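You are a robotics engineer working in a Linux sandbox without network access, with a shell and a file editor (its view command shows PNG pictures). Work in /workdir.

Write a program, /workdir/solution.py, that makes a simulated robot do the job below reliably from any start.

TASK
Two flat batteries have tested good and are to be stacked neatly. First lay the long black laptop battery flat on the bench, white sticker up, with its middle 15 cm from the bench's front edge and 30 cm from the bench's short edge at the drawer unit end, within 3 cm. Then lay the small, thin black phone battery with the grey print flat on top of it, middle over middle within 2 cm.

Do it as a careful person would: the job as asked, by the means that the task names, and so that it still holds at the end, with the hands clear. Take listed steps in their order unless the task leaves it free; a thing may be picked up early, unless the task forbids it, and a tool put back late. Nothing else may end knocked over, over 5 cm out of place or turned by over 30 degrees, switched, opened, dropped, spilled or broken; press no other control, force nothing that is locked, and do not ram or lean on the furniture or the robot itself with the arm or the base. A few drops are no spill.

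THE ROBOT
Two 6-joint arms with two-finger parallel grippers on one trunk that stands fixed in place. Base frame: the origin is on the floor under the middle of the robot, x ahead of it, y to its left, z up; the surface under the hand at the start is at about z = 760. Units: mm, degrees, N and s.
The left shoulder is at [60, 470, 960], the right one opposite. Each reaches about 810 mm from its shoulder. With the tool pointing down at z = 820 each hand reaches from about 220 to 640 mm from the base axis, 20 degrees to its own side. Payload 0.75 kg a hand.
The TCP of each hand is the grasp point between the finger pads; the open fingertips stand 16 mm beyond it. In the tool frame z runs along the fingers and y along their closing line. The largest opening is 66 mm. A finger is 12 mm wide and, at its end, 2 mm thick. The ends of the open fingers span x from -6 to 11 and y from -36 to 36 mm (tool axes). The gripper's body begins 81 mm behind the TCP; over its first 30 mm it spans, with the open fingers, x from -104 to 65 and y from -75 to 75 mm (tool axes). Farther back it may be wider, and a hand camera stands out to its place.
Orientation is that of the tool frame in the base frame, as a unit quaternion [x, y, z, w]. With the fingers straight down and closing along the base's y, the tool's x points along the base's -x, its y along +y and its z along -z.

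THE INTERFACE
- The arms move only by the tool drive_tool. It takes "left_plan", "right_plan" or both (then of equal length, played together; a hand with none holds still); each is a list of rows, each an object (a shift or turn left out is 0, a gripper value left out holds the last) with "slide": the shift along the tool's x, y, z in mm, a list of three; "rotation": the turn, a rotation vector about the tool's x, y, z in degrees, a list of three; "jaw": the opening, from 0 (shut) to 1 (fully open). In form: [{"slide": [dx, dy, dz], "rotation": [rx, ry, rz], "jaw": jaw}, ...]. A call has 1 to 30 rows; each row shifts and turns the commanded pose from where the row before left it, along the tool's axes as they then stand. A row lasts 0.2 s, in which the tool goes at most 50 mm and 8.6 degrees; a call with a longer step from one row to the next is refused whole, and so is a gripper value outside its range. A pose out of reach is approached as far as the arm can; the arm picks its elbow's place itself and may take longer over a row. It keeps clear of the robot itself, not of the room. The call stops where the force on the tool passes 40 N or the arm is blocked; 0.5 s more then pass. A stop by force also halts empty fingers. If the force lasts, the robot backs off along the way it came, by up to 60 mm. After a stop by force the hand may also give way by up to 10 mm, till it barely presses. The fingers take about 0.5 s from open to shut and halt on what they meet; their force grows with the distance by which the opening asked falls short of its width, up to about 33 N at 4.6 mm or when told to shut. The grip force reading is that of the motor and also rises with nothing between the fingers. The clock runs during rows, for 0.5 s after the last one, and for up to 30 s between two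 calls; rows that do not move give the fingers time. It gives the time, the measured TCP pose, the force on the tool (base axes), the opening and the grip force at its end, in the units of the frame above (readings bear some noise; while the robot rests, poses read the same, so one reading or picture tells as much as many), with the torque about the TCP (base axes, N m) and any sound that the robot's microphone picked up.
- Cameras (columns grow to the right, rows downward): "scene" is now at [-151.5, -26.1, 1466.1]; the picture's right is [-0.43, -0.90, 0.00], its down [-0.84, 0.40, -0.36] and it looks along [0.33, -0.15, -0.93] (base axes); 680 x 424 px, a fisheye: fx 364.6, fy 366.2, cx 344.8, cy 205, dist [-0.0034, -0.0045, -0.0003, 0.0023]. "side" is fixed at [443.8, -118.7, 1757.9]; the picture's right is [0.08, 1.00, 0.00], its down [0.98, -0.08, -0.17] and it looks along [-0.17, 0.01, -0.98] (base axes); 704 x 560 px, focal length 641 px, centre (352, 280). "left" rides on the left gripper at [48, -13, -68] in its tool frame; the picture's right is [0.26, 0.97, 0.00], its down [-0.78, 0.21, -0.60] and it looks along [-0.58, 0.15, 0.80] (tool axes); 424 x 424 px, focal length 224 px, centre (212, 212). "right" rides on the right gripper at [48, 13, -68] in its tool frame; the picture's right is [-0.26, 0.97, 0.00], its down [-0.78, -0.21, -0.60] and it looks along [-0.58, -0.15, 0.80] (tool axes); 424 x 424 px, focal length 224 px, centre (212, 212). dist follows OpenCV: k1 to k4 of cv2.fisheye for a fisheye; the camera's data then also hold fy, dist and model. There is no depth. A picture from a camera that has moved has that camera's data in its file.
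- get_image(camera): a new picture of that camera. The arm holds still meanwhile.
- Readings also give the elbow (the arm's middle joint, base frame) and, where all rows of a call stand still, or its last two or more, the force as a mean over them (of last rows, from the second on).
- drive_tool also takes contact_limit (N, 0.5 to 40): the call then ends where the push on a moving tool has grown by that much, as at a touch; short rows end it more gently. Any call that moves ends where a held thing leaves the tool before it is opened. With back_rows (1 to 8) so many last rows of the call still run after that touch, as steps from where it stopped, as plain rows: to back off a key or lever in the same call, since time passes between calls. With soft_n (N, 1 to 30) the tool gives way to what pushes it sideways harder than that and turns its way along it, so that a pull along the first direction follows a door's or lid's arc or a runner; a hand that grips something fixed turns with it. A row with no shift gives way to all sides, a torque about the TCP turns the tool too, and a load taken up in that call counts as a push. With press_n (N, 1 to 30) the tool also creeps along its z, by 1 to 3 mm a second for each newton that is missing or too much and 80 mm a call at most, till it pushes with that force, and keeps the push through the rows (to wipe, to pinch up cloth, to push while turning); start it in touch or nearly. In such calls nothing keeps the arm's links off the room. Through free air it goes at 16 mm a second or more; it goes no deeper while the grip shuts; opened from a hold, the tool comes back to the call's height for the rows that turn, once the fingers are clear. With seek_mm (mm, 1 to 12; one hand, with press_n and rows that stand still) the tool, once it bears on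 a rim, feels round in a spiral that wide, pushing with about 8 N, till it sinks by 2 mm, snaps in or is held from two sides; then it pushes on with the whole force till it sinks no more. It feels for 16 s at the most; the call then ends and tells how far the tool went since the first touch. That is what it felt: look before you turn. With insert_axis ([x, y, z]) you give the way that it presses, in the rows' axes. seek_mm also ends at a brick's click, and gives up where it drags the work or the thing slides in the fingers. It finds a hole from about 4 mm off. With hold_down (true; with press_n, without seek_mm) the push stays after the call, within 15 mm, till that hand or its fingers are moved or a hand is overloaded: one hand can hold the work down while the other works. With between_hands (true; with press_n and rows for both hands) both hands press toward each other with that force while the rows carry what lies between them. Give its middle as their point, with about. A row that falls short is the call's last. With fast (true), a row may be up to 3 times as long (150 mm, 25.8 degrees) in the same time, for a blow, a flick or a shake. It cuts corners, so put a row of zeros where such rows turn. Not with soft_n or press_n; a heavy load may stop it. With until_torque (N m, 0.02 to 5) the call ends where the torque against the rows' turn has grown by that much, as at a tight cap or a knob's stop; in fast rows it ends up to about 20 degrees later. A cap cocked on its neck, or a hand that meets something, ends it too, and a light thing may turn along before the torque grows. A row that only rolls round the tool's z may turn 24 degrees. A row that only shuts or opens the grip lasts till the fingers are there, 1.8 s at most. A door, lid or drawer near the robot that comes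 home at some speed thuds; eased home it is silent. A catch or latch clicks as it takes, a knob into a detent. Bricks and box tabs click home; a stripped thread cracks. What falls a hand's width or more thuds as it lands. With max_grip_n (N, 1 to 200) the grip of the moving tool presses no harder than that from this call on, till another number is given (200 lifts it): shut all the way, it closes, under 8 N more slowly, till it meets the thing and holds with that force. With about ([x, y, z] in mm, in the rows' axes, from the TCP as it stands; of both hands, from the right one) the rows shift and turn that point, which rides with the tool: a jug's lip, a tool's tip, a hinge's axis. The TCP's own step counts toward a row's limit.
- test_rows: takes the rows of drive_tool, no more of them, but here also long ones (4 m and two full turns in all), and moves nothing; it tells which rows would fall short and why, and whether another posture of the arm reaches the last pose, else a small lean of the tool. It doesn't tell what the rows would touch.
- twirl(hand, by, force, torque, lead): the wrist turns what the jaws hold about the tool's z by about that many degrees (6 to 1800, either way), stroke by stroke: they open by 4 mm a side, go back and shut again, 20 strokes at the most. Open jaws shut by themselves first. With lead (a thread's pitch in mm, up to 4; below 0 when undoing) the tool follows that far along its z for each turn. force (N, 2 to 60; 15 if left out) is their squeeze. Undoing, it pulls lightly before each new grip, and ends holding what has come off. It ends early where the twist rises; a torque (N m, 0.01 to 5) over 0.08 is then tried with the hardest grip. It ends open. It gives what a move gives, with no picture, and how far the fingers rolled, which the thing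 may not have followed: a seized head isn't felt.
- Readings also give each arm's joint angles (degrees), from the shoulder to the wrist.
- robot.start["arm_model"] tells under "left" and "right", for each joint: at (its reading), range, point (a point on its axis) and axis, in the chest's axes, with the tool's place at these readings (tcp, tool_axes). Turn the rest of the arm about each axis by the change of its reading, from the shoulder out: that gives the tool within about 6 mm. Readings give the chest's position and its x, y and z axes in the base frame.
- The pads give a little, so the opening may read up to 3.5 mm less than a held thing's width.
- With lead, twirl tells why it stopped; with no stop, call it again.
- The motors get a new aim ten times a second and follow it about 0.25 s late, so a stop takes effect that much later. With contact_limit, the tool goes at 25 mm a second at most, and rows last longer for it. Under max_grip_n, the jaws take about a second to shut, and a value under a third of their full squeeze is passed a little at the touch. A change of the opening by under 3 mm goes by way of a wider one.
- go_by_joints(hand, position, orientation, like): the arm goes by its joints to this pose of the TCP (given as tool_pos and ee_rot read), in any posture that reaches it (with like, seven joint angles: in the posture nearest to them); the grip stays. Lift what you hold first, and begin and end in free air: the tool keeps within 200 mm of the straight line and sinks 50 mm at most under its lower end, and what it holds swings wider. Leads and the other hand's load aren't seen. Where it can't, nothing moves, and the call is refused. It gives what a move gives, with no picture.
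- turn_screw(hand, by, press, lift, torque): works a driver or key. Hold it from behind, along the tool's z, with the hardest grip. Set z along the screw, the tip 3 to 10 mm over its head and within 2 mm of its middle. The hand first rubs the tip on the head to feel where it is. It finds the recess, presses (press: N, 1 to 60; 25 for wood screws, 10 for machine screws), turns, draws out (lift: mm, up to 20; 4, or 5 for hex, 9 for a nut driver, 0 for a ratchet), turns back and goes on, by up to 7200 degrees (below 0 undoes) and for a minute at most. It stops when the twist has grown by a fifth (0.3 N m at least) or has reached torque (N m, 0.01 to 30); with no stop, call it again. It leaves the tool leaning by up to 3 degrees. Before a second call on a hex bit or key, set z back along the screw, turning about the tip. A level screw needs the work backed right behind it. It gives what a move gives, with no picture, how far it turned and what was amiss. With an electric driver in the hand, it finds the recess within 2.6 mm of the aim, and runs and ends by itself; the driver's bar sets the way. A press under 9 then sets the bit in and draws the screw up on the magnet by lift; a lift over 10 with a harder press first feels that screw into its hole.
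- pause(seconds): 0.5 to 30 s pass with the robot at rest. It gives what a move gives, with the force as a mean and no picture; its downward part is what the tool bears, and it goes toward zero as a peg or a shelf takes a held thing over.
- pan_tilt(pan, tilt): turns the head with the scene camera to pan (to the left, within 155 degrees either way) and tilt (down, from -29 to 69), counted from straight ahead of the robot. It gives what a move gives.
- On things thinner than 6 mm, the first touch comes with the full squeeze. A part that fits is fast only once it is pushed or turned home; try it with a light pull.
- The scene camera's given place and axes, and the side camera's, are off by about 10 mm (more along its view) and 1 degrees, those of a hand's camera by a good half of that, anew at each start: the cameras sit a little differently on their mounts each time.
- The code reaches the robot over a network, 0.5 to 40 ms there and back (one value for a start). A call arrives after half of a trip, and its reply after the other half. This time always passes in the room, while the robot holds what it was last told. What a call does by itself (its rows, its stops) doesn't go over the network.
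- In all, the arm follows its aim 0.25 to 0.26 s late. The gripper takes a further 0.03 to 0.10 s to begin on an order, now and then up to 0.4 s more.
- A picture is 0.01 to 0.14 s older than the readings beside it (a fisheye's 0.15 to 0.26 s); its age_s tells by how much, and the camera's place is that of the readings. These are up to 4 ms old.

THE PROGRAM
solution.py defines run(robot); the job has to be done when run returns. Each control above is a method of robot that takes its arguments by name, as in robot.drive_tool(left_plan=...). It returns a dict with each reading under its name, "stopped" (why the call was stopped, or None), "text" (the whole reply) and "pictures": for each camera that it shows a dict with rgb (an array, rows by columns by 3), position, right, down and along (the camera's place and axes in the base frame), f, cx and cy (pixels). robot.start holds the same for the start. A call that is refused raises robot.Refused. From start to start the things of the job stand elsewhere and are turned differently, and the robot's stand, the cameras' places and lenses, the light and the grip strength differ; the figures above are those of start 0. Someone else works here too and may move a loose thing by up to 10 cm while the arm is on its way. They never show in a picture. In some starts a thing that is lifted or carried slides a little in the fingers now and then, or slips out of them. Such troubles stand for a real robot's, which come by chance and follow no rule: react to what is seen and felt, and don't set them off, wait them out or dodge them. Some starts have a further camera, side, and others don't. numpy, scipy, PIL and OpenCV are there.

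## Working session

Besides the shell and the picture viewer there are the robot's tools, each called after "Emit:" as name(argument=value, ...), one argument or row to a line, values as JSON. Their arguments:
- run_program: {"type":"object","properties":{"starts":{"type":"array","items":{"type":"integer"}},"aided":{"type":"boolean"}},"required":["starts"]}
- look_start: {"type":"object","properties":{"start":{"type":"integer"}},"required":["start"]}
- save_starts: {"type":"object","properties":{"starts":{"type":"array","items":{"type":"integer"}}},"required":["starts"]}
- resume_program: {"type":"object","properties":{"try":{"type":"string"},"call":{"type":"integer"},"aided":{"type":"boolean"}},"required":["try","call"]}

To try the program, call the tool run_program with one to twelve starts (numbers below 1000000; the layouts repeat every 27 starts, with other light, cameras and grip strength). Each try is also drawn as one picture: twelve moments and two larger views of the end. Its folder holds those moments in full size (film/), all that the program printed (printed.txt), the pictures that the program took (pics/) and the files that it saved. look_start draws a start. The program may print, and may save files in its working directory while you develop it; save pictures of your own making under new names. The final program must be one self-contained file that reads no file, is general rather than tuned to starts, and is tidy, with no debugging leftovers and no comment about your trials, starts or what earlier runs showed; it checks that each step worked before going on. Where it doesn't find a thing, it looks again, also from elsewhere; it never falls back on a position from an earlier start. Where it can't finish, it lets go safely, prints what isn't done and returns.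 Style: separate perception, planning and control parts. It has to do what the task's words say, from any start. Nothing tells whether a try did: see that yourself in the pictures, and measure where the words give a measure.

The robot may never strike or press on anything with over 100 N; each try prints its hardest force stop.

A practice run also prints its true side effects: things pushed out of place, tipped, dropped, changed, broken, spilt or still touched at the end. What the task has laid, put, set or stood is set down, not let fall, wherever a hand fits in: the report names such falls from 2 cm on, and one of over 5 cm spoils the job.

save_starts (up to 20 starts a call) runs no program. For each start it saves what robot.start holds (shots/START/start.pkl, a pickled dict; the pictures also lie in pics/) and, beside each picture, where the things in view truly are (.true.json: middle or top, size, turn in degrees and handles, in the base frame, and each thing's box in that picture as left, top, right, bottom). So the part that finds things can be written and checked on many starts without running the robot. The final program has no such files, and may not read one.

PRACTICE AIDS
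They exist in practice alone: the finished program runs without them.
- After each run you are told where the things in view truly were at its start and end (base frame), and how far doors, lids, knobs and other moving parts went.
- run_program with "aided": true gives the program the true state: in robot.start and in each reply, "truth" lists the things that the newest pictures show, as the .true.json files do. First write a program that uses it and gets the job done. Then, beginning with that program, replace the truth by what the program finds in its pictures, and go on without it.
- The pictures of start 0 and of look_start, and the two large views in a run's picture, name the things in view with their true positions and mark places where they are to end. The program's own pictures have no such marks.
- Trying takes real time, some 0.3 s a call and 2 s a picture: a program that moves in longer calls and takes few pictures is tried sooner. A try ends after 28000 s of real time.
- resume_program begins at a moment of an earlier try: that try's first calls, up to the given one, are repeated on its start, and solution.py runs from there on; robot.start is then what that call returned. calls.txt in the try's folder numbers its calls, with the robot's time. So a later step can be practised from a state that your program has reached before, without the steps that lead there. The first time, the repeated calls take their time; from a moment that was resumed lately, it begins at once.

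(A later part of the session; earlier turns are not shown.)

Emit:
run_program(
  starts=[5023,5024,5025,5026,5027,5028,5029,5030,5031,5032,5033,5034],
)

```text
start 5023: the program ran to its end; ended at 305 s after 211 calls; force stops 0; side effects: none; picture: runs/031_start5023/film.png
truly, at the start (base frame, mm): laptop battery middle [488.0, -207.0, 768.0], turned -90.0 degrees; bench end top [400.0, -140.0, 760.0], turned -90.0 degrees; phone battery middle [294.0, 62.0, 762.0], turned -171.0 degrees; second network plug middle [417.0, 40.0, 765.0], turned -90.0 degrees; first network plug middle [417.0, 80.0, 765.0], turned -90.0 degrees; blue patch lead middle [477.0, 23.0, 763.0]; blue memory bundle middle [506.0, 162.0, 785.0], turned -114.0 degrees; print key middle [617.0, -390.0, 831.0], slid to -0.0 (shut 0.0, open 2.0); green memory bundle middle [520.0, 185.0, 770.0], turned -126.0 degrees; cable test key middle [562.0, 156.0, 785.0], slid to -0.0 (shut 0.0, open 2.0); clear memory tray middle [522.0, 183.0, 768.0], turned -126.0 degrees; black banana plug middle [596.0, -7.0, 795.0], turned -166.0 degrees; red test lead middle [587.0, 104.0, 788.0]; meter dial middle [604.0, 38.0, 800.0], turned to -60.0 degrees (shut -60.0, open 60.0); red test probe middle [569.0, -115.0, 765.0], turned -93.0 degrees; label printer middle [655.0, -362.0, 802.0], turned -90.0 degrees
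truly, at the end (base frame, mm): laptop battery middle [353.0, -116.0, 768.0], turned -92.0 degrees; bench end top [400.0, -140.0, 760.0], turned -90.0 degrees; phone battery middle [353.0, -117.0, 778.0], turned -92.0 degrees; monitor panel middle [746.0, 407.0, 950.0], turned to -0.0 degrees (shut 0.0, open 15.0); ashtray collar middle [670.0, 439.0, 847.0], turned -102.0 degrees
truly, parts that move: print key slides from 0 (shut) to 2 (open) mm: -0 at the start, -0 to -0 on the way, -0 at the end; cable test key slides from 0 (shut) to 2 (open) mm: -0 at the start, -0 to -0 on the way, -0 at the end; meter dial turns from -60 (shut) to 60 (open) degrees: -60 at the start, -60 to -60 on the way, -60 at the end; computer power button slides from 0 (shut) to 2 (open) mm: -0 at the start, -0 to -0 on the way, -0 at the end; monitor panel turns from 0 (shut) to 15 (open) degrees: -0 at the start, -0 to -0 on the way, -0 at the end; mouse main button slides from 0 (shut) to 1 (open) mm: -0 at the start, -0 to -0 on the way, -0 at the end
Setback: the laptop battery slipped out of the fingers.
Setback: the laptop battery was not where it had been seen.
Done: the laptop battery lies 152 mm from the front edge and 300 mm from the short edge, with the phone battery 1 mm off its middle.

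start 5024: the program ran to its end; ended at 253 s after 169 calls; force stops 0; side effects: none; picture: runs/031_start5024/film.png
truly, at the start (base frame, mm): laptop battery middle [520.0, -159.0, 768.0], turned -90.0 degrees; bench end top [450.0, -90.0, 760.0], turned -90.0 degrees; phone battery middle [355.0, 133.0, 762.0], turned -107.0 degrees; second network plug middle [467.0, 90.0, 765.0], turned -90.0 degrees; first network plug middle [467.0, 130.0, 765.0], turned -90.0 degrees; blue patch lead middle [527.0, 73.0, 763.0]; blue memory bundle middle [556.0, 211.0, 785.0], turned -114.0 degrees; green memory bundle middle [570.0, 235.0, 770.0], turned -126.0 degrees; clear memory tray middle [573.0, 233.0, 768.0], turned -126.0 degrees; cable test key middle [612.0, 206.0, 785.0], slid to -0.0 (shut 0.0, open 2.0); red test lead middle [638.0, 154.0, 788.0]; meter dial middle [654.0, 88.0, 800.0], turned to -60.0 degrees (shut -60.0, open 60.0); computer mouse middle [549.0, 322.0, 774.0], turned -102.0 degrees; multimeter middle [652.0, 94.0, 778.0], turned -166.0 degrees; cable tester middle [636.0, 213.0, 772.0], turned -136.0 degrees; mouse main button middle [542.0, 351.0, 779.0], slid to -0.0 (shut 0.0, open 1.0)
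truly, at the end (base frame, mm): laptop battery middle [403.0, -66.0, 768.0], turned -86.0 degrees; bench end top [450.0, -90.0, 760.0], turned -90.0 degrees; phone battery middle [405.0, -66.0, 778.0], turned -85.0 degrees; monitor panel middle [797.0, 457.0, 950.0], turned to -0.0 degrees (shut 0.0, open 15.0)
truly, parts that move: cable test key slides from 0 (shut) to 2 (open) mm: -0 at the start, -0 to -0 on the way, -0 at the end; meter dial turns from -60 (shut) to 60 (open) degrees: -60 at the start, -60 to -60 on the way, -60 at the end; mouse main button slides from 0 (shut) to 1 (open) mm: -0 at the start, -0 to -0 on the way, -0 at the end; monitor panel turns from 0 (shut) to 15 (open) degrees: -0 at the start, -0 to -0 on the way, -0 at the end; print key slides from 0 (shut) to 2 (open) mm: -0 at the start, -0 to -0 on the way, -0 at the end; computer power button slides from 0 (shut) to 2 (open) mm: -0 at the start, -0 to -0 on the way, -0 at the end; top drawer slides from 0 (shut) to 400 (open) mm: 0 at the start, 0 to 0 on the way, 0 at the end; mouse wheel turns from 0 (shut) to 360 (open) degrees: 0 at the start, 0 to 0 on the way, 0 at the end
Setback: the laptop battery slipped out of the fingers.
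Done: the laptop battery lies 152 mm from the front edge and 302 mm from the short edge, with the phone battery 2 mm off its middle.

start 5025: the program ran to its end; ended at 195 s after 120 calls; force stops 0; side effects: none; picture: runs/031_start5025/film.png
truly, at the start (base frame, mm): laptop battery middle [461.0, -79.0, 768.0], turned -90.0 degrees; bench end top [400.0, -40.0, 760.0], turned -90.0 degrees; phone battery middle [312.0, 189.0, 762.0], turned -46.0 degrees; second network plug latch middle [409.0, 140.0, 770.0], slid to -0.0 (shut 0.0, open 1.0); second network plug middle [417.0, 140.0, 765.0], turned -90.0 degrees; first network plug middle [417.0, 180.0, 765.0], turned -90.0 degrees; blue patch lead middle [477.0, 123.0, 763.0]; blue memory bundle middle [506.0, 262.0, 785.0], turned -114.0 degrees; red test probe middle [569.0, -15.0, 765.0], turned -93.0 degrees; black test probe middle [595.0, -20.0, 765.0], turned -93.0 degrees; green memory bundle middle [520.0, 285.0, 770.0], turned -126.0 degrees; cable test key middle [562.0, 256.0, 785.0], slid to -0.0 (shut 0.0, open 2.0); clear memory tray middle [522.0, 283.0, 768.0], turned -126.0 degrees; meter dial middle [604.0, 138.0, 800.0], turned to -60.0 degrees (shut -60.0, open 60.0); red test lead middle [587.0, 204.0, 788.0]; multimeter middle [602.0, 144.0, 778.0], turned -166.0 degrees
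truly, at the end (base frame, mm): laptop battery middle [352.0, -19.0, 768.0], turned -94.0 degrees; bench end top [400.0, -40.0, 760.0], turned -90.0 degrees; phone battery middle [354.0, -23.0, 778.0], turned -94.0 degrees; monitor panel middle [746.0, 507.0, 950.0], turned to -0.0 degrees (shut 0.0, open 15.0)
truly, parts that move: second network plug latch slides from 0 (shut) to 1 (open) mm: -0 at the start, -0 to -0 on the way, -0 at the end; cable test key slides from 0 (shut) to 2 (open) mm: -0 at the start, -0 to -0 on the way, -0 at the end; meter dial turns from -60 (shut) to 60 (open) degrees: -60 at the start, -60 to -60 on the way, -60 at the end; print key slides from 0 (shut) to 2 (open) mm: -0 at the start, -0 to -0 on the way, -0 at the end; monitor panel turns from 0 (shut) to 15 (open) degrees: -0 at the start, -0 to -0 on the way, -0 at the end; computer power button slides from 0 (shut) to 2 (open) mm: -0 at the start, -0 to -0 on the way, -0 at the end; mouse main button slides from 0 (shut) to 1 (open) mm: -0 at the start, -0 to -0 on the way, -0 at the end; mouse menu button slides from 0 (shut) to 1 (open) mm: -0 at the start, -0 to -0 on the way, -0 at the end
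Done: the laptop battery lies 152 mm from the front edge and 298 mm from the short edge, with the phone battery 3 mm off its middle.

start 5026: the program ran to its end; ended at 282 s after 180 calls; force stops 0; side effects: none; picture: runs/031_start5026/film.png
truly, at the start (base frame, mm): laptop battery middle [557.0, -171.0, 768.0], turned -135.0 degrees; bench end top [537.0, -99.0, 760.0], turned -135.0 degrees; phone battery middle [629.0, 99.0, 762.0], turned 76.0 degrees; print key middle [514.0, -429.0, 831.0], slid to -0.0 (shut 0.0, open 2.0); label printer middle [561.0, -436.0, 802.0], turned -135.0 degrees; red test probe middle [675.0, -201.0, 765.0], turned -138.0 degrees; black test probe middle [690.0, -223.0, 765.0], turned -138.0 degrees; second network plug middle [677.0, 16.0, 765.0], turned -135.0 degrees; computer power button middle [667.0, -434.0, 796.0], slid to -0.0 (shut 0.0, open 2.0)
truly, at the end (base frame, mm): laptop battery middle [519.0, -51.0, 768.0], turned -136.0 degrees; bench end top [537.0, -99.0, 760.0], turned -135.0 degrees; phone battery middle [519.0, -54.0, 778.0], turned 45.0 degrees; print key middle [514.0, -429.0, 831.0], slid to -0.0 (shut 0.0, open 2.0)
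truly, parts that move: print key slides from 0 (shut) to 2 (open) mm: -0 at the start, -0 to -0 on the way, -0 at the end; computer power button slides from 0 (shut) to 2 (open) mm: -0 at the start, -0 to -0 on the way, -0 at the end; meter dial turns from -60 (shut) to 60 (open) degrees: -60 at the start, -60 to -60 on the way, -60 at the end; top drawer slides from 0 (shut) to 400 (open) mm: 0 at the start, 0 to 0 on the way, 0 at the end; cable test key slides from 0 (shut) to 2 (open) mm: -0 at the start, -0 to -0 on the way, -0 at the end; second network plug latch slides from 0 (shut) to 1 (open) mm: -0 at the start, -0 to -0 on the way, -0 at the end
Setback: the laptop battery slipped out of the fingers.
Setback: the laptop battery was not where it had been seen.
Done: the laptop battery lies 152 mm from the front edge and 298 mm from the short edge, with the phone battery 3 mm off its middle.

start 5027: the program ran to its end; ended at 209 s after 139 calls; force stops 0; side effects: none; picture: runs/031_start5027/film.png
truly, at the start (base frame, mm): laptop battery middle [500.0, -203.0, 768.0], turned -90.0 degrees; bench end top [400.0, -140.0, 760.0], turned -90.0 degrees; phone battery middle [316.0, 91.0, 762.0], turned -119.0 degrees; print key middle [617.0, -390.0, 831.0], slid to -0.0 (shut 0.0, open 2.0); label printer middle [655.0, -362.0, 802.0], turned -90.0 degrees; first network plug middle [417.0, 80.0, 765.0], turned -90.0 degrees; second network plug middle [417.0, 40.0, 765.0], turned -90.0 degrees; computer power button middle [728.0, -285.0, 796.0], slid to -0.0 (shut 0.0, open 2.0); blue memory bundle middle [506.0, 161.0, 785.0], turned -114.0 degrees; blue patch lead middle [477.0, 23.0, 763.0]; red test probe middle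 [569.0, -115.0, 765.0], turned -93.0 degrees; black test probe middle [595.0, -120.0, 765.0], turned -93.0 degrees; green memory bundle middle [520.0, 185.0, 770.0], turned -126.0 degrees; clear memory tray middle [522.0, 183.0, 768.0], turned -126.0 degrees; cable test key middle [562.0, 156.0, 785.0], slid to -0.0 (shut 0.0, open 2.0); usb stick middle [788.0, -225.0, 832.0], turned -90.0 degrees
truly, at the end (base frame, mm): laptop battery middle [350.0, -118.0, 768.0], turned -91.0 degrees; bench end top [400.0, -140.0, 760.0], turned -90.0 degrees; phone battery middle [349.0, -118.0, 778.0], turned -91.0 degrees; monitor panel middle [747.0, 407.0, 950.0], turned to -0.0 degrees (shut 0.0, open 15.0)
truly, parts that move: print key slides from 0 (shut) to 2 (open) mm: -0 at the start, -0 to -0 on the way, -0 at the end; computer power button slides from 0 (shut) to 2 (open) mm: -0 at the start, -0 to -0 on the way, -0 at the end; cable test key slides from 0 (shut) to 2 (open) mm: -0 at the start, -0 to -0 on the way, -0 at the end; monitor panel turns from 0 (shut) to 15 (open) degrees: -0 at the start, -0 to -0 on the way, -0 at the end; meter dial turns from -60 (shut) to 60 (open) degrees: -60 at the start, -60 to -60 on the way, -60 at the end; mouse main button slides from 0 (shut) to 1 (open) mm: -0 at the start, -0 to -0 on the way, -0 at the end; second network plug latch slides from 0 (shut) to 1 (open) mm: -0 at the start, -0 to -0 on the way, -0 at the end; first network plug latch slides from 0 (shut) to 1 (open) mm: -0 at the start, -0 to -0 on the way, -0 at the end
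Setback: the laptop battery was not where it had been seen.
Done: the laptop battery lies 150 mm from the front edge and 300 mm from the short edge, with the phone battery 1 mm off its middle.

start 5028: the program ran to its end; ended at 210 s after 139 calls; force stops 0; side effects: none; picture: runs/031_start5028/film.png
truly, at the start (base frame, mm): laptop battery middle [478.0, -204.0, 768.0], turned -90.0 degrees; bench end top [400.0, -140.0, 760.0], turned -90.0 degrees; phone battery middle [294.0, 72.0, 762.0], turned 113.0 degrees; print key middle [617.0, -390.0, 831.0], slid to -0.0 (shut 0.0, open 2.0); second network plug middle [417.0, 40.0, 765.0], turned -90.0 degrees; first network plug middle [417.0, 80.0, 765.0], turned -90.0 degrees; blue patch lead middle [477.0, 23.0, 763.0]; label printer middle [655.0, -362.0, 802.0], turned -90.0 degrees; blue memory bundle middle [506.0, 161.0, 785.0], turned -114.0 degrees; green memory bundle middle [520.0, 185.0, 770.0], turned -126.0 degrees; cable test key middle [562.0, 156.0, 785.0], slid to -0.0 (shut 0.0, open 2.0); clear memory tray middle [522.0, 183.0, 768.0], turned -126.0 degrees; red test lead middle [588.0, 104.0, 788.0]; meter dial middle [604.0, 38.0, 800.0], turned to -60.0 degrees (shut -60.0, open 60.0); black banana plug middle [596.0, -7.0, 795.0], turned -166.0 degrees; multimeter middle [602.0, 44.0, 778.0], turned -166.0 degrees
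truly, at the end (base frame, mm): laptop battery middle [357.0, -116.0, 768.0], turned -89.0 degrees; bench end top [400.0, -140.0, 760.0], turned -90.0 degrees; phone battery middle [359.0, -118.0, 778.0], turned 91.0 degrees; monitor panel middle [747.0, 407.0, 950.0], turned to -0.0 degrees (shut 0.0, open 15.0); print key middle [617.0, -390.0, 831.0], slid to -0.0 (shut 0.0, open 2.0)
truly, parts that move: print key slides from 0 (shut) to 2 (open) mm: -0 at the start, -0 to -0 on the way, -0 at the end; cable test key slides from 0 (shut) to 2 (open) mm: -0 at the start, -0 to -0 on the way, -0 at the end; meter dial turns from -60 (shut) to 60 (open) degrees: -60 at the start, -60 to -60 on the way, -60 at the end; computer power button slides from 0 (shut) to 2 (open) mm: -0 at the start, -0 to -0 on the way, -0 at the end; monitor panel turns from 0 (shut) to 15 (open) degrees: -0 at the start, -0 to -0 on the way, -0 at the end; second network plug latch slides from 0 (shut) to 1 (open) mm: -0 at the start, -0 to -0 on the way, -0 at the end; first network plug latch slides from 0 (shut) to 1 (open) mm: -0 at the start, -0 to -0 on the way, -0 at the end; mouse main button slides from 0 (shut) to 1 (open) mm: -0 at the start, -0 to -0 on the way, -0 at the end
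Setback: the laptop battery was not where it had been seen.
Done: the laptop battery lies 158 mm from the front edge and 302 mm from the short edge, with the phone battery 2 mm off its middle.

start 5029: the program ran to its end; ended at 250 s after 159 calls; force stops 0; side effects: none; picture: runs/031_start5029/film.png
truly, at the start (base frame, mm): laptop battery middle [566.0, -184.0, 768.0], turned -135.0 degrees; bench end top [537.0, -99.0, 760.0], turned -135.0 degrees; phone battery middle [614.0, 123.0, 762.0], turned -30.0 degrees; print key middle [514.0, -429.0, 831.0], slid to -0.0 (shut 0.0, open 2.0); label printer middle [561.0, -436.0, 802.0], turned -135.0 degrees; red test probe middle [675.0, -201.0, 765.0], turned -138.0 degrees; black test probe middle [690.0, -223.0, 765.0], turned -138.0 degrees; second network plug middle [677.0, 16.0, 765.0], turned -135.0 degrees; blue patch lead middle [707.0, -38.0, 763.0]; computer power button middle [667.0, -434.0, 796.0], slid to -0.0 (shut 0.0, open 2.0); black test lead middle [752.0, -203.0, 774.0]; black banana plug middle [771.0, -143.0, 795.0], turned 149.0 degrees; first network plug middle [705.0, 45.0, 765.0], turned -135.0 degrees
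truly, at the end (base frame, mm): laptop battery middle [521.0, -47.0, 768.0], turned -134.0 degrees; bench end top [537.0, -99.0, 760.0], turned -135.0 degrees; phone battery middle [521.0, -52.0, 778.0], turned -43.0 degrees; print key middle [514.0, -429.0, 831.0], slid to -0.0 (shut 0.0, open 2.0)
truly, parts that move: print key slides from 0 (shut) to 2 (open) mm: -0 at the start, -0 to -0 on the way, -0 at the end; computer power button slides from 0 (shut) to 2 (open) mm: -0 at the start, -0 to -0 on the way, -0 at the end; meter dial turns from -60 (shut) to 60 (open) degrees: -60 at the start, -60 to -60 on the way, -60 at the end; top drawer slides from 0 (shut) to 400 (open) mm: 0 at the start, 0 to 0 on the way, 0 at the end; cable test key slides from 0 (shut) to 2 (open) mm: -0 at the start, -0 to -0 on the way, -0 at the end
Setback: the laptop battery slipped out of the fingers.
Done: the laptop battery lies 152 mm from the front edge and 300 mm from the short edge, with the phone battery 4 mm off its middle.

start 5030: the program ran to its end; ended at 237 s after 157 calls; force stops 1, the hardest at 40 N; side effects: none; picture: runs/031_start5030/film.png
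truly, at the start (base frame, mm): laptop battery middle [545.0, -194.0, 768.0], turned -135.0 degrees; bench end top [537.0, -99.0, 760.0], turned -135.0 degrees; phone battery middle [632.0, 132.0, 762.0], turned -4.0 degrees; print key middle [514.0, -429.0, 831.0], slid to -0.0 (shut 0.0, open 2.0); label printer middle [561.0, -436.0, 802.0], turned -135.0 degrees; red test probe middle [675.0, -201.0, 765.0], turned -138.0 degrees; black test probe middle [690.0, -223.0, 765.0], turned -138.0 degrees
truly, at the end (base frame, mm): laptop battery middle [519.0, -53.0, 768.0], turned -135.0 degrees; bench end top [537.0, -99.0, 760.0], turned -135.0 degrees; phone battery middle [520.0, -58.0, 778.0], turned -44.0 degrees; print key middle [514.0, -429.0, 831.0], slid to -0.0 (shut 0.0, open 2.0)
truly, parts that move: print key slides from 0 (shut) to 2 (open) mm: -0 at the start, -0 to -0 on the way, -0 at the end; computer power button slides from 0 (shut) to 2 (open) mm: -0 at the start, -0 to -0 on the way, -0 at the end; meter dial turns from -60 (shut) to 60 (open) degrees: -60 at the start, -60 to -60 on the way, -60 at the end; top drawer slides from 0 (shut) to 400 (open) mm: 0 at the start, 0 to 0 on the way, 0 at the end; cable test key slides from 0 (shut) to 2 (open) mm: -0 at the start, -0 to -0 on the way, -0 at the end; second network plug latch slides from 0 (shut) to 1 (open) mm: -0 at the start, -0 to -0 on the way, -0 at the end; mouse main button slides from 0 (shut) to 1 (open) mm: -0 at the start, -0 to -0 on the way, -0 at the end; mouse menu button slides from 0 (shut) to 1 (open) mm: -0 at the start, -0 to -0 on the way, -0 at the end
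Setback: the phone battery was not where it had been seen.
Done: the laptop battery lies 152 mm from the front edge and 298 mm from the short edge, with the phone battery 4 mm off its middle.

start 5031: the program ran to its end; ended at 465 s after 315 calls; force stops 0; side effects: none; picture: runs/031_start5031/film.png
truly, at the start (base frame, mm): laptop battery middle [573.0, -201.0, 768.0], turned -135.0 degrees; bench end top [537.0, -99.0, 760.0], turned -135.0 degrees; phone battery middle [639.0, 112.0, 762.0], turned 166.0 degrees; print key middle [514.0, -429.0, 831.0], slid to -0.0 (shut 0.0, open 2.0); label printer middle [561.0, -436.0, 802.0], turned -135.0 degrees; red test probe middle [675.0, -201.0, 765.0], turned -138.0 degrees; black test probe middle [690.0, -223.0, 765.0], turned -138.0 degrees; computer power button middle [667.0, -434.0, 796.0], slid to -0.0 (shut 0.0, open 2.0); black test lead middle [752.0, -203.0, 774.0]; blue patch lead middle [707.0, -38.0, 763.0]; black banana plug middle [771.0, -144.0, 795.0], turned 149.0 degrees
truly, at the end (base frame, mm): laptop battery middle [505.0, -42.0, 768.0], turned -141.0 degrees; bench end top [537.0, -99.0, 760.0], turned -135.0 degrees; phone battery middle [504.0, -45.0, 778.0], turned 130.0 degrees; print key middle [514.0, -429.0, 831.0], slid to -0.0 (shut 0.0, open 2.0)
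truly, parts that move: print key slides from 0 (shut) to 2 (open) mm: -0 at the start, -0 to -0 on the way, -0 at the end; computer power button slides from 0 (shut) to 2 (open) mm: -0 at the start, -0 to -0 on the way, -0 at the end; meter dial turns from -60 (shut) to 60 (open) degrees: -60 at the start, -60 to -60 on the way, -60 at the end; top drawer slides from 0 (shut) to 400 (open) mm: 0 at the start, 0 to 0 on the way, 0 at the end; cable test key slides from 0 (shut) to 2 (open) mm: -0 at the start, -0 to -0 on the way, -0 at the end; second network plug latch slides from 0 (shut) to 1 (open) mm: -0 at the start, -0 to -0 on the way, -0 at the end; mouse main button slides from 0 (shut) to 1 (open) mm: -0 at the start, -0 to -0 on the way, -0 at the end; first network plug latch slides from 0 (shut) to 1 (open) mm: -0 at the start, -0 to -0 on the way, -0 at the end
Done: the laptop battery lies 135 mm from the front edge and 295 mm from the short edge, with the phone battery 3 mm off its middle.

start 5032: the program ran to its end; ended at 237 s after 158 calls; force stops 0; side effects: none; picture: runs/031_start5032/film.png
truly, at the start (base frame, mm): laptop battery middle [482.0, -198.0, 768.0], turned -90.0 degrees; bench end top [400.0, -140.0, 760.0], turned -90.0 degrees; phone battery middle [320.0, 55.0, 762.0], turned -11.0 degrees; second network plug middle [417.0, 40.0, 765.0], turned -90.0 degrees; first network plug middle [417.0, 80.0, 765.0], turned -90.0 degrees; blue patch lead middle [477.0, 23.0, 763.0]; blue memory bundle middle [506.0, 161.0, 785.0], turned -114.0 degrees; black banana plug middle [596.0, -7.0, 795.0], turned -166.0 degrees; meter dial middle [604.0, 38.0, 800.0], turned to -60.0 degrees (shut -60.0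, open 60.0); red test lead middle [588.0, 104.0, 788.0]; cable test key middle [562.0, 156.0, 785.0], slid to -0.0 (shut 0.0, open 2.0); multimeter middle [602.0, 44.0, 778.0], turned -166.0 degrees; green memory bundle middle [520.0, 185.0, 770.0], turned -126.0 degrees; clear memory tray middle [522.0, 183.0, 768.0], turned -126.0 degrees; red banana plug middle [631.0, 2.0, 795.0], turned -166.0 degrees; cable tester middle [586.0, 163.0, 772.0], turned -136.0 degrees
truly, at the end (base frame, mm): laptop battery middle [354.0, -124.0, 768.0], turned -90.0 degrees; bench end top [400.0, -140.0, 760.0], turned -90.0 degrees; phone battery middle [353.0, -124.0, 778.0], turned 91.0 degrees; monitor panel middle [747.0, 407.0, 950.0], turned to -0.0 degrees (shut 0.0, open 15.0); print key middle [617.0, -390.0, 831.0], slid to -0.0 (shut 0.0, open 2.0)
truly, parts that move: meter dial turns from -60 (shut) to 60 (open) degrees: -60 at the start, -60 to -60 on the way, -60 at the end; cable test key slides from 0 (shut) to 2 (open) mm: -0 at the start, -0 to -0 on the way, -0 at the end; print key slides from 0 (shut) to 2 (open) mm: -0 at the start, -0 to -0 on the way, -0 at the end; monitor panel turns from 0 (shut) to 15 (open) degrees: -0 at the start, -0 to -0 on the way, -0 at the end; computer power button slides from 0 (shut) to 2 (open) mm: -0 at the start, -0 to -0 on the way, -0 at the end; mouse main button slides from 0 (shut) to 1 (open) mm: -0 at the start, -0 to -0 on the way, -0 at the end; first network plug latch slides from 0 (shut) to 1 (open) mm: -0 at the start, -0 to -0 on the way, -0 at the end
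Setback: the laptop battery slipped out of the fingers.
Done: the laptop battery lies 155 mm from the front edge and 295 mm from the short edge, with the phone battery 2 mm off its middle.

start 5033: the program ran to its end; ended at 207 s after 130 calls; force stops 0; side effects: none; picture: runs/031_start5033/film.png
truly, at the start (base frame, mm): laptop battery middle [485.0, -108.0, 768.0], turned -90.0 degrees; bench end top [400.0, -40.0, 760.0], turned -90.0 degrees; phone battery middle [289.0, 189.0, 762.0], turned 100.0 degrees; second network plug middle [417.0, 140.0, 765.0], turned -90.0 degrees; first network plug middle [417.0, 180.0, 765.0], turned -90.0 degrees; red test probe middle [569.0, -15.0, 765.0], turned -93.0 degrees; black test probe middle [595.0, -20.0, 765.0], turned -93.0 degrees; blue patch lead middle [477.0, 123.0, 763.0]; print key middle [617.0, -290.0, 831.0], slid to -0.0 (shut 0.0, open 2.0); blue memory bundle middle [506.0, 262.0, 785.0], turned -114.0 degrees; black test lead middle [625.0, 38.0, 774.0]; label printer middle [655.0, -262.0, 802.0], turned -90.0 degrees; green memory bundle middle [520.0, 285.0, 770.0], turned -126.0 degrees; cable test key middle [562.0, 256.0, 785.0], slid to -0.0 (shut 0.0, open 2.0); clear memory tray middle [522.0, 283.0, 768.0], turned -126.0 degrees; meter dial middle [604.0, 138.0, 800.0], turned to -60.0 degrees (shut -60.0, open 60.0)
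truly, at the end (base frame, mm): laptop battery middle [349.0, -12.0, 768.0], turned -91.0 degrees; bench end top [400.0, -40.0, 760.0], turned -90.0 degrees; phone battery middle [350.0, -14.0, 778.0], turned 90.0 degrees; monitor panel middle [746.0, 507.0, 950.0], turned to -0.0 degrees (shut 0.0, open 15.0)
truly, parts that move: print key slides from 0 (shut) to 2 (open) mm: -0 at the start, -0 to -0 on the way, -0 at the end; cable test key slides from 0 (shut) to 2 (open) mm: -0 at the start, -0 to -0 on the way, -0 at the end; meter dial turns from -60 (shut) to 60 (open) degrees: -60 at the start, -60 to -60 on the way, -60 at the end; computer power button slides from 0 (shut) to 2 (open) mm: -0 at the start, -0 to -0 on the way, -0 at the end; monitor panel turns from 0 (shut) to 15 (open) degrees: -0 at the start, -0 to -0 on the way, -0 at the end; mouse main button slides from 0 (shut) to 1 (open) mm: -0 at the start, -0 to -0 on the way, -0 at the end; mouse menu button slides from 0 (shut) to 1 (open) mm: -0 at the start, -0 to -0 on the way, -0 at the end; first network plug latch slides from 0 (shut) to 1 (open) mm: -0 at the start, -0 to -0 on the way, -0 at the end
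Done: the laptop battery lies 145 mm from the front edge and 305 mm from the short edge, with the phone battery 2 mm off its middle.

start 5034: the program ran to its end; ended at 227 s after 137 calls; force stops 0; side effects: none; picture: runs/031_start5034/film.png
truly, at the start (base frame, mm): laptop battery middle [477.0, -106.0, 768.0], turned -90.0 degrees; bench end top [400.0, -40.0, 760.0], turned -90.0 degrees; phone battery middle [283.0, 178.0, 762.0], turned 38.0 degrees; second network plug middle [417.0, 140.0, 765.0], turned -90.0 degrees; first network plug middle [417.0, 180.0, 765.0], turned -90.0 degrees; blue patch lead middle [477.0, 123.0, 763.0]; blue memory bundle middle [506.0, 262.0, 785.0], turned -114.0 degrees; meter dial middle [604.0, 138.0, 800.0], turned to -60.0 degrees (shut -60.0, open 60.0); green memory bundle middle [520.0, 285.0, 770.0], turned -126.0 degrees; cable test key middle [562.0, 256.0, 785.0], slid to -0.0 (shut 0.0, open 2.0); red test lead middle [587.0, 204.0, 788.0]; clear memory tray middle [522.0, 283.0, 768.0], turned -126.0 degrees; multimeter middle [602.0, 144.0, 778.0], turned -166.0 degrees; red test probe middle [569.0, -15.0, 765.0], turned -93.0 degrees; cable tester middle [586.0, 263.0, 772.0], turned -136.0 degrees; black test probe middle [595.0, -20.0, 765.0], turned -93.0 degrees
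truly, at the end (base frame, mm): laptop battery middle [347.0, -17.0, 768.0], turned -91.0 degrees; bench end top [400.0, -40.0, 760.0], turned -90.0 degrees; phone battery middle [348.0, -19.0, 778.0], turned 89.0 degrees; monitor panel middle [746.0, 507.0, 950.0], turned to -0.0 degrees (shut 0.0, open 15.0)
truly, parts that move: meter dial turns from -60 (shut) to 60 (open) degrees: -60 at the start, -60 to -60 on the way, -60 at the end; cable test key slides from 0 (shut) to 2 (open) mm: -0 at the start, -0 to -0 on the way, -0 at the end; monitor panel turns from 0 (shut) to 15 (open) degrees: -0 at the start, -0 to -0 on the way, -0 at the end; print key slides from 0 (shut) to 2 (open) mm: -0 at the start, -0 to -0 on the way, -0 at the end; computer power button slides from 0 (shut) to 2 (open) mm: -0 at the start, -0 to -0 on the way, -0 at the end; mouse main button slides from 0 (shut) to 1 (open) mm: -0 at the start, -0 to -0 on the way, -0 at the end; second network plug latch slides from 0 (shut) to 1 (open) mm: -0 at the start, -0 to -0 on the way, -0 at the end; mouse menu button slides from 0 (shut) to 1 (open) mm: -0 at the start, -0 to -0 on the way, -0 at the end
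Setback: the laptop battery was not where it had been seen.
Done: the laptop battery lies 145 mm from the front edge and 302 mm from the short edge, with the phone battery 2 mm off its middle.
```

Emit:
run_program(
  starts=[5035,5036,5037],
)

```text
start 5035: the program ran to its end; ended at 248 s after 165 calls; force stops 0; side effects: none; picture: runs/032_start5035/film.png
truly, at the start (base frame, mm): laptop battery middle [561.0, -188.0, 768.0], turned -135.0 degrees; bench end top [537.0, -99.0, 760.0], turned -135.0 degrees; phone battery middle [618.0, 139.0, 762.0], turned -111.0 degrees; print key middle [514.0, -429.0, 831.0], slid to -0.0 (shut 0.0, open 2.0); label printer middle [561.0, -436.0, 802.0], turned -135.0 degrees; red test probe middle [675.0, -201.0, 765.0], turned -138.0 degrees; black test probe middle [690.0, -223.0, 765.0], turned -138.0 degrees; second network plug middle [677.0, 16.0, 765.0], turned -135.0 degrees; computer power button middle [667.0, -434.0, 796.0], slid to -0.0 (shut 0.0, open 2.0); blue patch lead middle [707.0, -38.0, 763.0]; black test lead middle [752.0, -203.0, 774.0]; first network plug middle [705.0, 45.0, 765.0], turned -135.0 degrees; black banana plug middle [771.0, -143.0, 795.0], turned 149.0 degrees
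truly, at the end (base frame, mm): laptop battery middle [520.0, -48.0, 768.0], turned -136.0 degrees; bench end top [537.0, -99.0, 760.0], turned -135.0 degrees; phone battery middle [522.0, -52.0, 778.0], turned -133.0 degrees; print key middle [514.0, -429.0, 831.0], slid to -0.0 (shut 0.0, open 2.0)
truly, parts that move: print key slides from 0 (shut) to 2 (open) mm: -0 at the start, -0 to -0 on the way, -0 at the end; computer power button slides from 0 (shut) to 2 (open) mm: -0 at the start, -0 to -0 on the way, -0 at the end; meter dial turns from -60 (shut) to 60 (open) degrees: -60 at the start, -60 to -60 on the way, -60 at the end; top drawer slides from 0 (shut) to 400 (open) mm: 0 at the start, 0 to 0 on the way, 0 at the end; cable test key slides from 0 (shut) to 2 (open) mm: -0 at the start, -0 to -0 on the way, -0 at the end; laptop lid turns from 0 (shut) to 130 (open) degrees: -0 at the start, -0 to -0 on the way, -0 at the end; mouse main button slides from 0 (shut) to 1 (open) mm: -0 at the start, -0 to -0 on the way, -0 at the end
Setback: the laptop battery slipped out of the fingers.
Done: the laptop battery lies 150 mm from the front edge and 300 mm from the short edge, with the phone battery 4 mm off its middle.

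start 5036: the program ran to its end; ended at 236 s after 150 calls; force stops 0; side effects: none; picture: runs/032_start5036/film.png
truly, at the start (base frame, mm): laptop battery middle [467.0, -88.0, 768.0], turned -90.0 degrees; bench end top [400.0, -40.0, 760.0], turned -90.0 degrees; phone battery middle [309.0, 180.0, 762.0], turned -131.0 degrees; first network plug middle [417.0, 180.0, 765.0], turned -90.0 degrees; second network plug middle [417.0, 140.0, 765.0], turned -90.0 degrees; blue patch lead middle [477.0, 123.0, 763.0]; blue memory bundle middle [506.0, 261.0, 785.0], turned -114.0 degrees; green memory bundle middle [520.0, 285.0, 770.0], turned -126.0 degrees; cable test key middle [562.0, 256.0, 785.0], slid to -0.0 (shut 0.0, open 2.0); clear memory tray middle [523.0, 283.0, 768.0], turned -126.0 degrees; red test lead middle [588.0, 204.0, 788.0]; meter dial middle [604.0, 138.0, 800.0], turned to -60.0 degrees (shut -60.0, open 60.0); black banana plug middle [596.0, 93.0, 795.0], turned -166.0 degrees; multimeter middle [602.0, 144.0, 778.0], turned -166.0 degrees; cable tester middle [586.0, 263.0, 772.0], turned -136.0 degrees; computer mouse middle [499.0, 372.0, 774.0], turned -102.0 degrees
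truly, at the end (base frame, mm): laptop battery middle [351.0, -17.0, 768.0], turned -92.0 degrees; bench end top [400.0, -40.0, 760.0], turned -90.0 degrees; phone battery middle [353.0, -20.0, 778.0], turned -92.0 degrees; monitor panel middle [747.0, 507.0, 950.0], turned to -0.0 degrees (shut 0.0, open 15.0)
truly, parts that move: cable test key slides from 0 (shut) to 2 (open) mm: -0 at the start, -0 to -0 on the way, -0 at the end; meter dial turns from -60 (shut) to 60 (open) degrees: -60 at the start, -60 to -60 on the way, -60 at the end; monitor panel turns from 0 (shut) to 15 (open) degrees: -0 at the start, -0 to -0 on the way, -0 at the end; print key slides from 0 (shut) to 2 (open) mm: -0 at the start, -0 to -0 on the way, -0 at the end; computer power button slides from 0 (shut) to 2 (open) mm: -0 at the start, -0 to -0 on the way, -0 at the end; mouse main button slides from 0 (shut) to 1 (open) mm: -0 at the start, -0 to -0 on the way, -0 at the end; first network plug latch slides from 0 (shut) to 1 (open) mm: -0 at the start, -0 to -0 on the way, -0 at the end; second network plug latch slides from 0 (shut) to 1 (open) mm: -0 at the start, -0 to -0 on the way, -0 at the end
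Setback: the laptop battery slipped out of the fingers.
Done: the laptop battery lies 148 mm from the front edge and 300 mm from the short edge, with the phone battery 3 mm off its middle.

start 5037: the program ran to its end; ended at 213 s after 143 calls; force stops 0; side effects: none; picture: runs/032_start5037/film.png
truly, at the start (base frame, mm): laptop battery middle [483.0, -200.0, 768.0], turned -90.0 degrees; bench end top [400.0, -140.0, 760.0], turned -90.0 degrees; phone battery middle [292.0, 112.0, 762.0], turned -83.0 degrees; first network plug middle [417.0, 80.0, 765.0], turned -90.0 degrees; second network plug middle [417.0, 40.0, 765.0], turned -90.0 degrees; blue memory bundle middle [506.0, 161.0, 785.0], turned -114.0 degrees; blue patch lead middle [477.0, 23.0, 763.0]; print key middle [617.0, -390.0, 831.0], slid to -0.0 (shut 0.0, open 2.0); green memory bundle middle [520.0, 185.0, 770.0], turned -126.0 degrees; clear memory tray middle [522.0, 183.0, 768.0], turned -126.0 degrees; cable test key middle [562.0, 156.0, 785.0], slid to -0.0 (shut 0.0, open 2.0); computer mouse middle [499.0, 272.0, 774.0], turned -102.0 degrees; red test lead middle [588.0, 104.0, 788.0]; mouse main button middle [492.0, 301.0, 779.0], slid to -0.0 (shut 0.0, open 1.0); meter dial middle [604.0, 38.0, 800.0], turned to -60.0 degrees (shut -60.0, open 60.0); red test probe middle [569.0, -115.0, 765.0], turned -93.0 degrees
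truly, at the end (base frame, mm): laptop battery middle [353.0, -115.0, 768.0], turned -88.0 degrees; bench end top [400.0, -140.0, 760.0], turned -90.0 degrees; phone battery middle [355.0, -115.0, 778.0], turned -88.0 degrees; monitor panel middle [747.0, 407.0, 950.0], turned to -0.0 degrees (shut 0.0, open 15.0); ashtray collar middle [670.0, 439.0, 847.0], turned -102.0 degrees
truly, parts that move: print key slides from 0 (shut) to 2 (open) mm: -0 at the start, -0 to -0 on the way, -0 at the end; cable test key slides from 0 (shut) to 2 (open) mm: -0 at the start, -0 to -0 on the way, -0 at the end; mouse main button slides from 0 (shut) to 1 (open) mm: -0 at the start, -0 to -0 on the way, -0 at the end; meter dial turns from -60 (shut) to 60 (open) degrees: -60 at the start, -60 to -60 on the way, -60 at the end; monitor panel turns from 0 (shut) to 15 (open) degrees: -0 at the start, -0 to -0 on the way, -0 at the end; computer power button slides from 0 (shut) to 2 (open) mm: -0 at the start, -0 to -0 on the way, -0 at the end; mouse menu button slides from 0 (shut) to 1 (open) mm: -0 at the start, -0 to -0 on the way, -0 at the end; first network plug latch slides from 0 (shut) to 1 (open) mm: -0 at the start, -0 to -0 on the way, -0 at the end
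Setback: the laptop battery was not where it had been seen.
Done: the laptop battery lies 153 mm from the front edge and 302 mm from the short edge, with the phone battery 2 mm off its middle.
```

View /workdir/runs/031_start5031/film.png

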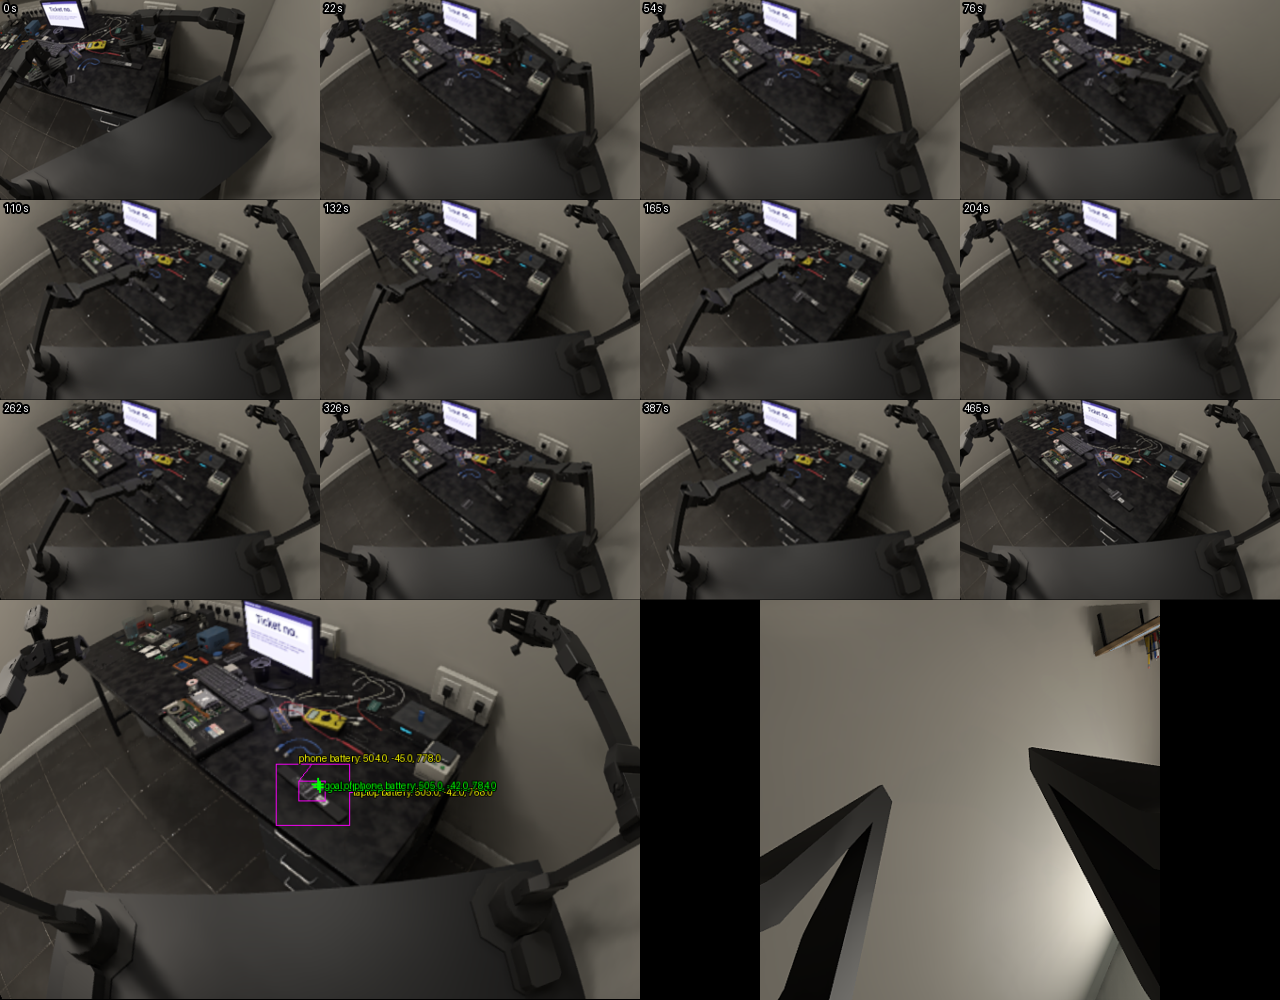

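```bash
cd /workdir; md5sum solution.py final_v5.py runs/032_start5037/solution.py; ls runs/031_start5031/pics | grep png | sed 's/.png//;s/_left/L/;s/_right/R/' | tr '\n' ' '; echo; echo slips: $(grep -l "slipped" runs/03[012]_*/printed.txt | wc -l) $(grep -h "slipped" runs/03[012]_*/printed.txt | sort | uniq -c); echo moved: $(grep -l "not where it had\|has been moved" runs/03[012]_*/printed.txt | wc -l); grep -h Setback runs/03[012]_*/printed.txt | sort | uniq -c; grep -l "^Done" runs/03[012]_*/printed.txt | wc -l; grep -n "#" solution.py | grep -i "start [0-9]\|trial\|earlier run\|debug\|TODO"
```

```text
e0124e900eba81bf515f45bfe501d595  solution.py
e0124e900eba81bf515f45bfe501d595  final_v5.py
e0124e900eba81bf515f45bfe501d595  runs/032_start5037/solution.py
000L 000R 000_scene 000_side 003L 006L 010R 012R 015_scene 018R 020R 022R 024R 029R 032R 034R 036R 038R 053R 072R 074R 076R 078R 084L 086L 092L 094L 097L 099L 104L 122L 138R 140R 142R 144R 149R 151R 153R 156R 159R 161R 169R 184R 186R 188R 190R 196L 198L 200L 206L 211L 220L 237R 239R 242R 244R 248R 251R 253R 256R 259R 270R 285R 287R 289R 291R 296L 298L 303L 305L 307L 309L 319L 329L 345R 347R 349R 352R 
slips: 9 9 Setback: the laptop battery slipped out of the fingers.
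moved: 11
      9 Setback: the laptop battery slipped out of the fingers.
      9 Setback: the laptop battery was not where it had been seen.
      2 Setback: the phone battery was not where it had been seen.
27
```

```bash
cd /workdir && md5sum solution.py final_v5.py && python -m py_compile solution.py && wc -l solution.py && grep -nE "open\(|truth|imwrite|np\.save|pickle|\.load\(" solution.py; ls runs | tail -15; cat runs/031_start5031/printed.txt | tail -30
```

```text
e0124e900eba81bf515f45bfe501d595  solution.py
e0124e900eba81bf515f45bfe501d595  final_v5.py
1467 solution.py
031_start5023
031_start5024
031_start5025
031_start5026
031_start5027
031_start5028
031_start5029
031_start5030
031_start5031
031_start5032
031_start5033
031_start5034
032_start5035
032_start5036
032_start5037
Done: the laptop battery lies 135 mm from the front edge and 295 mm from the short edge, with the phone battery 3 mm off its middle.
```

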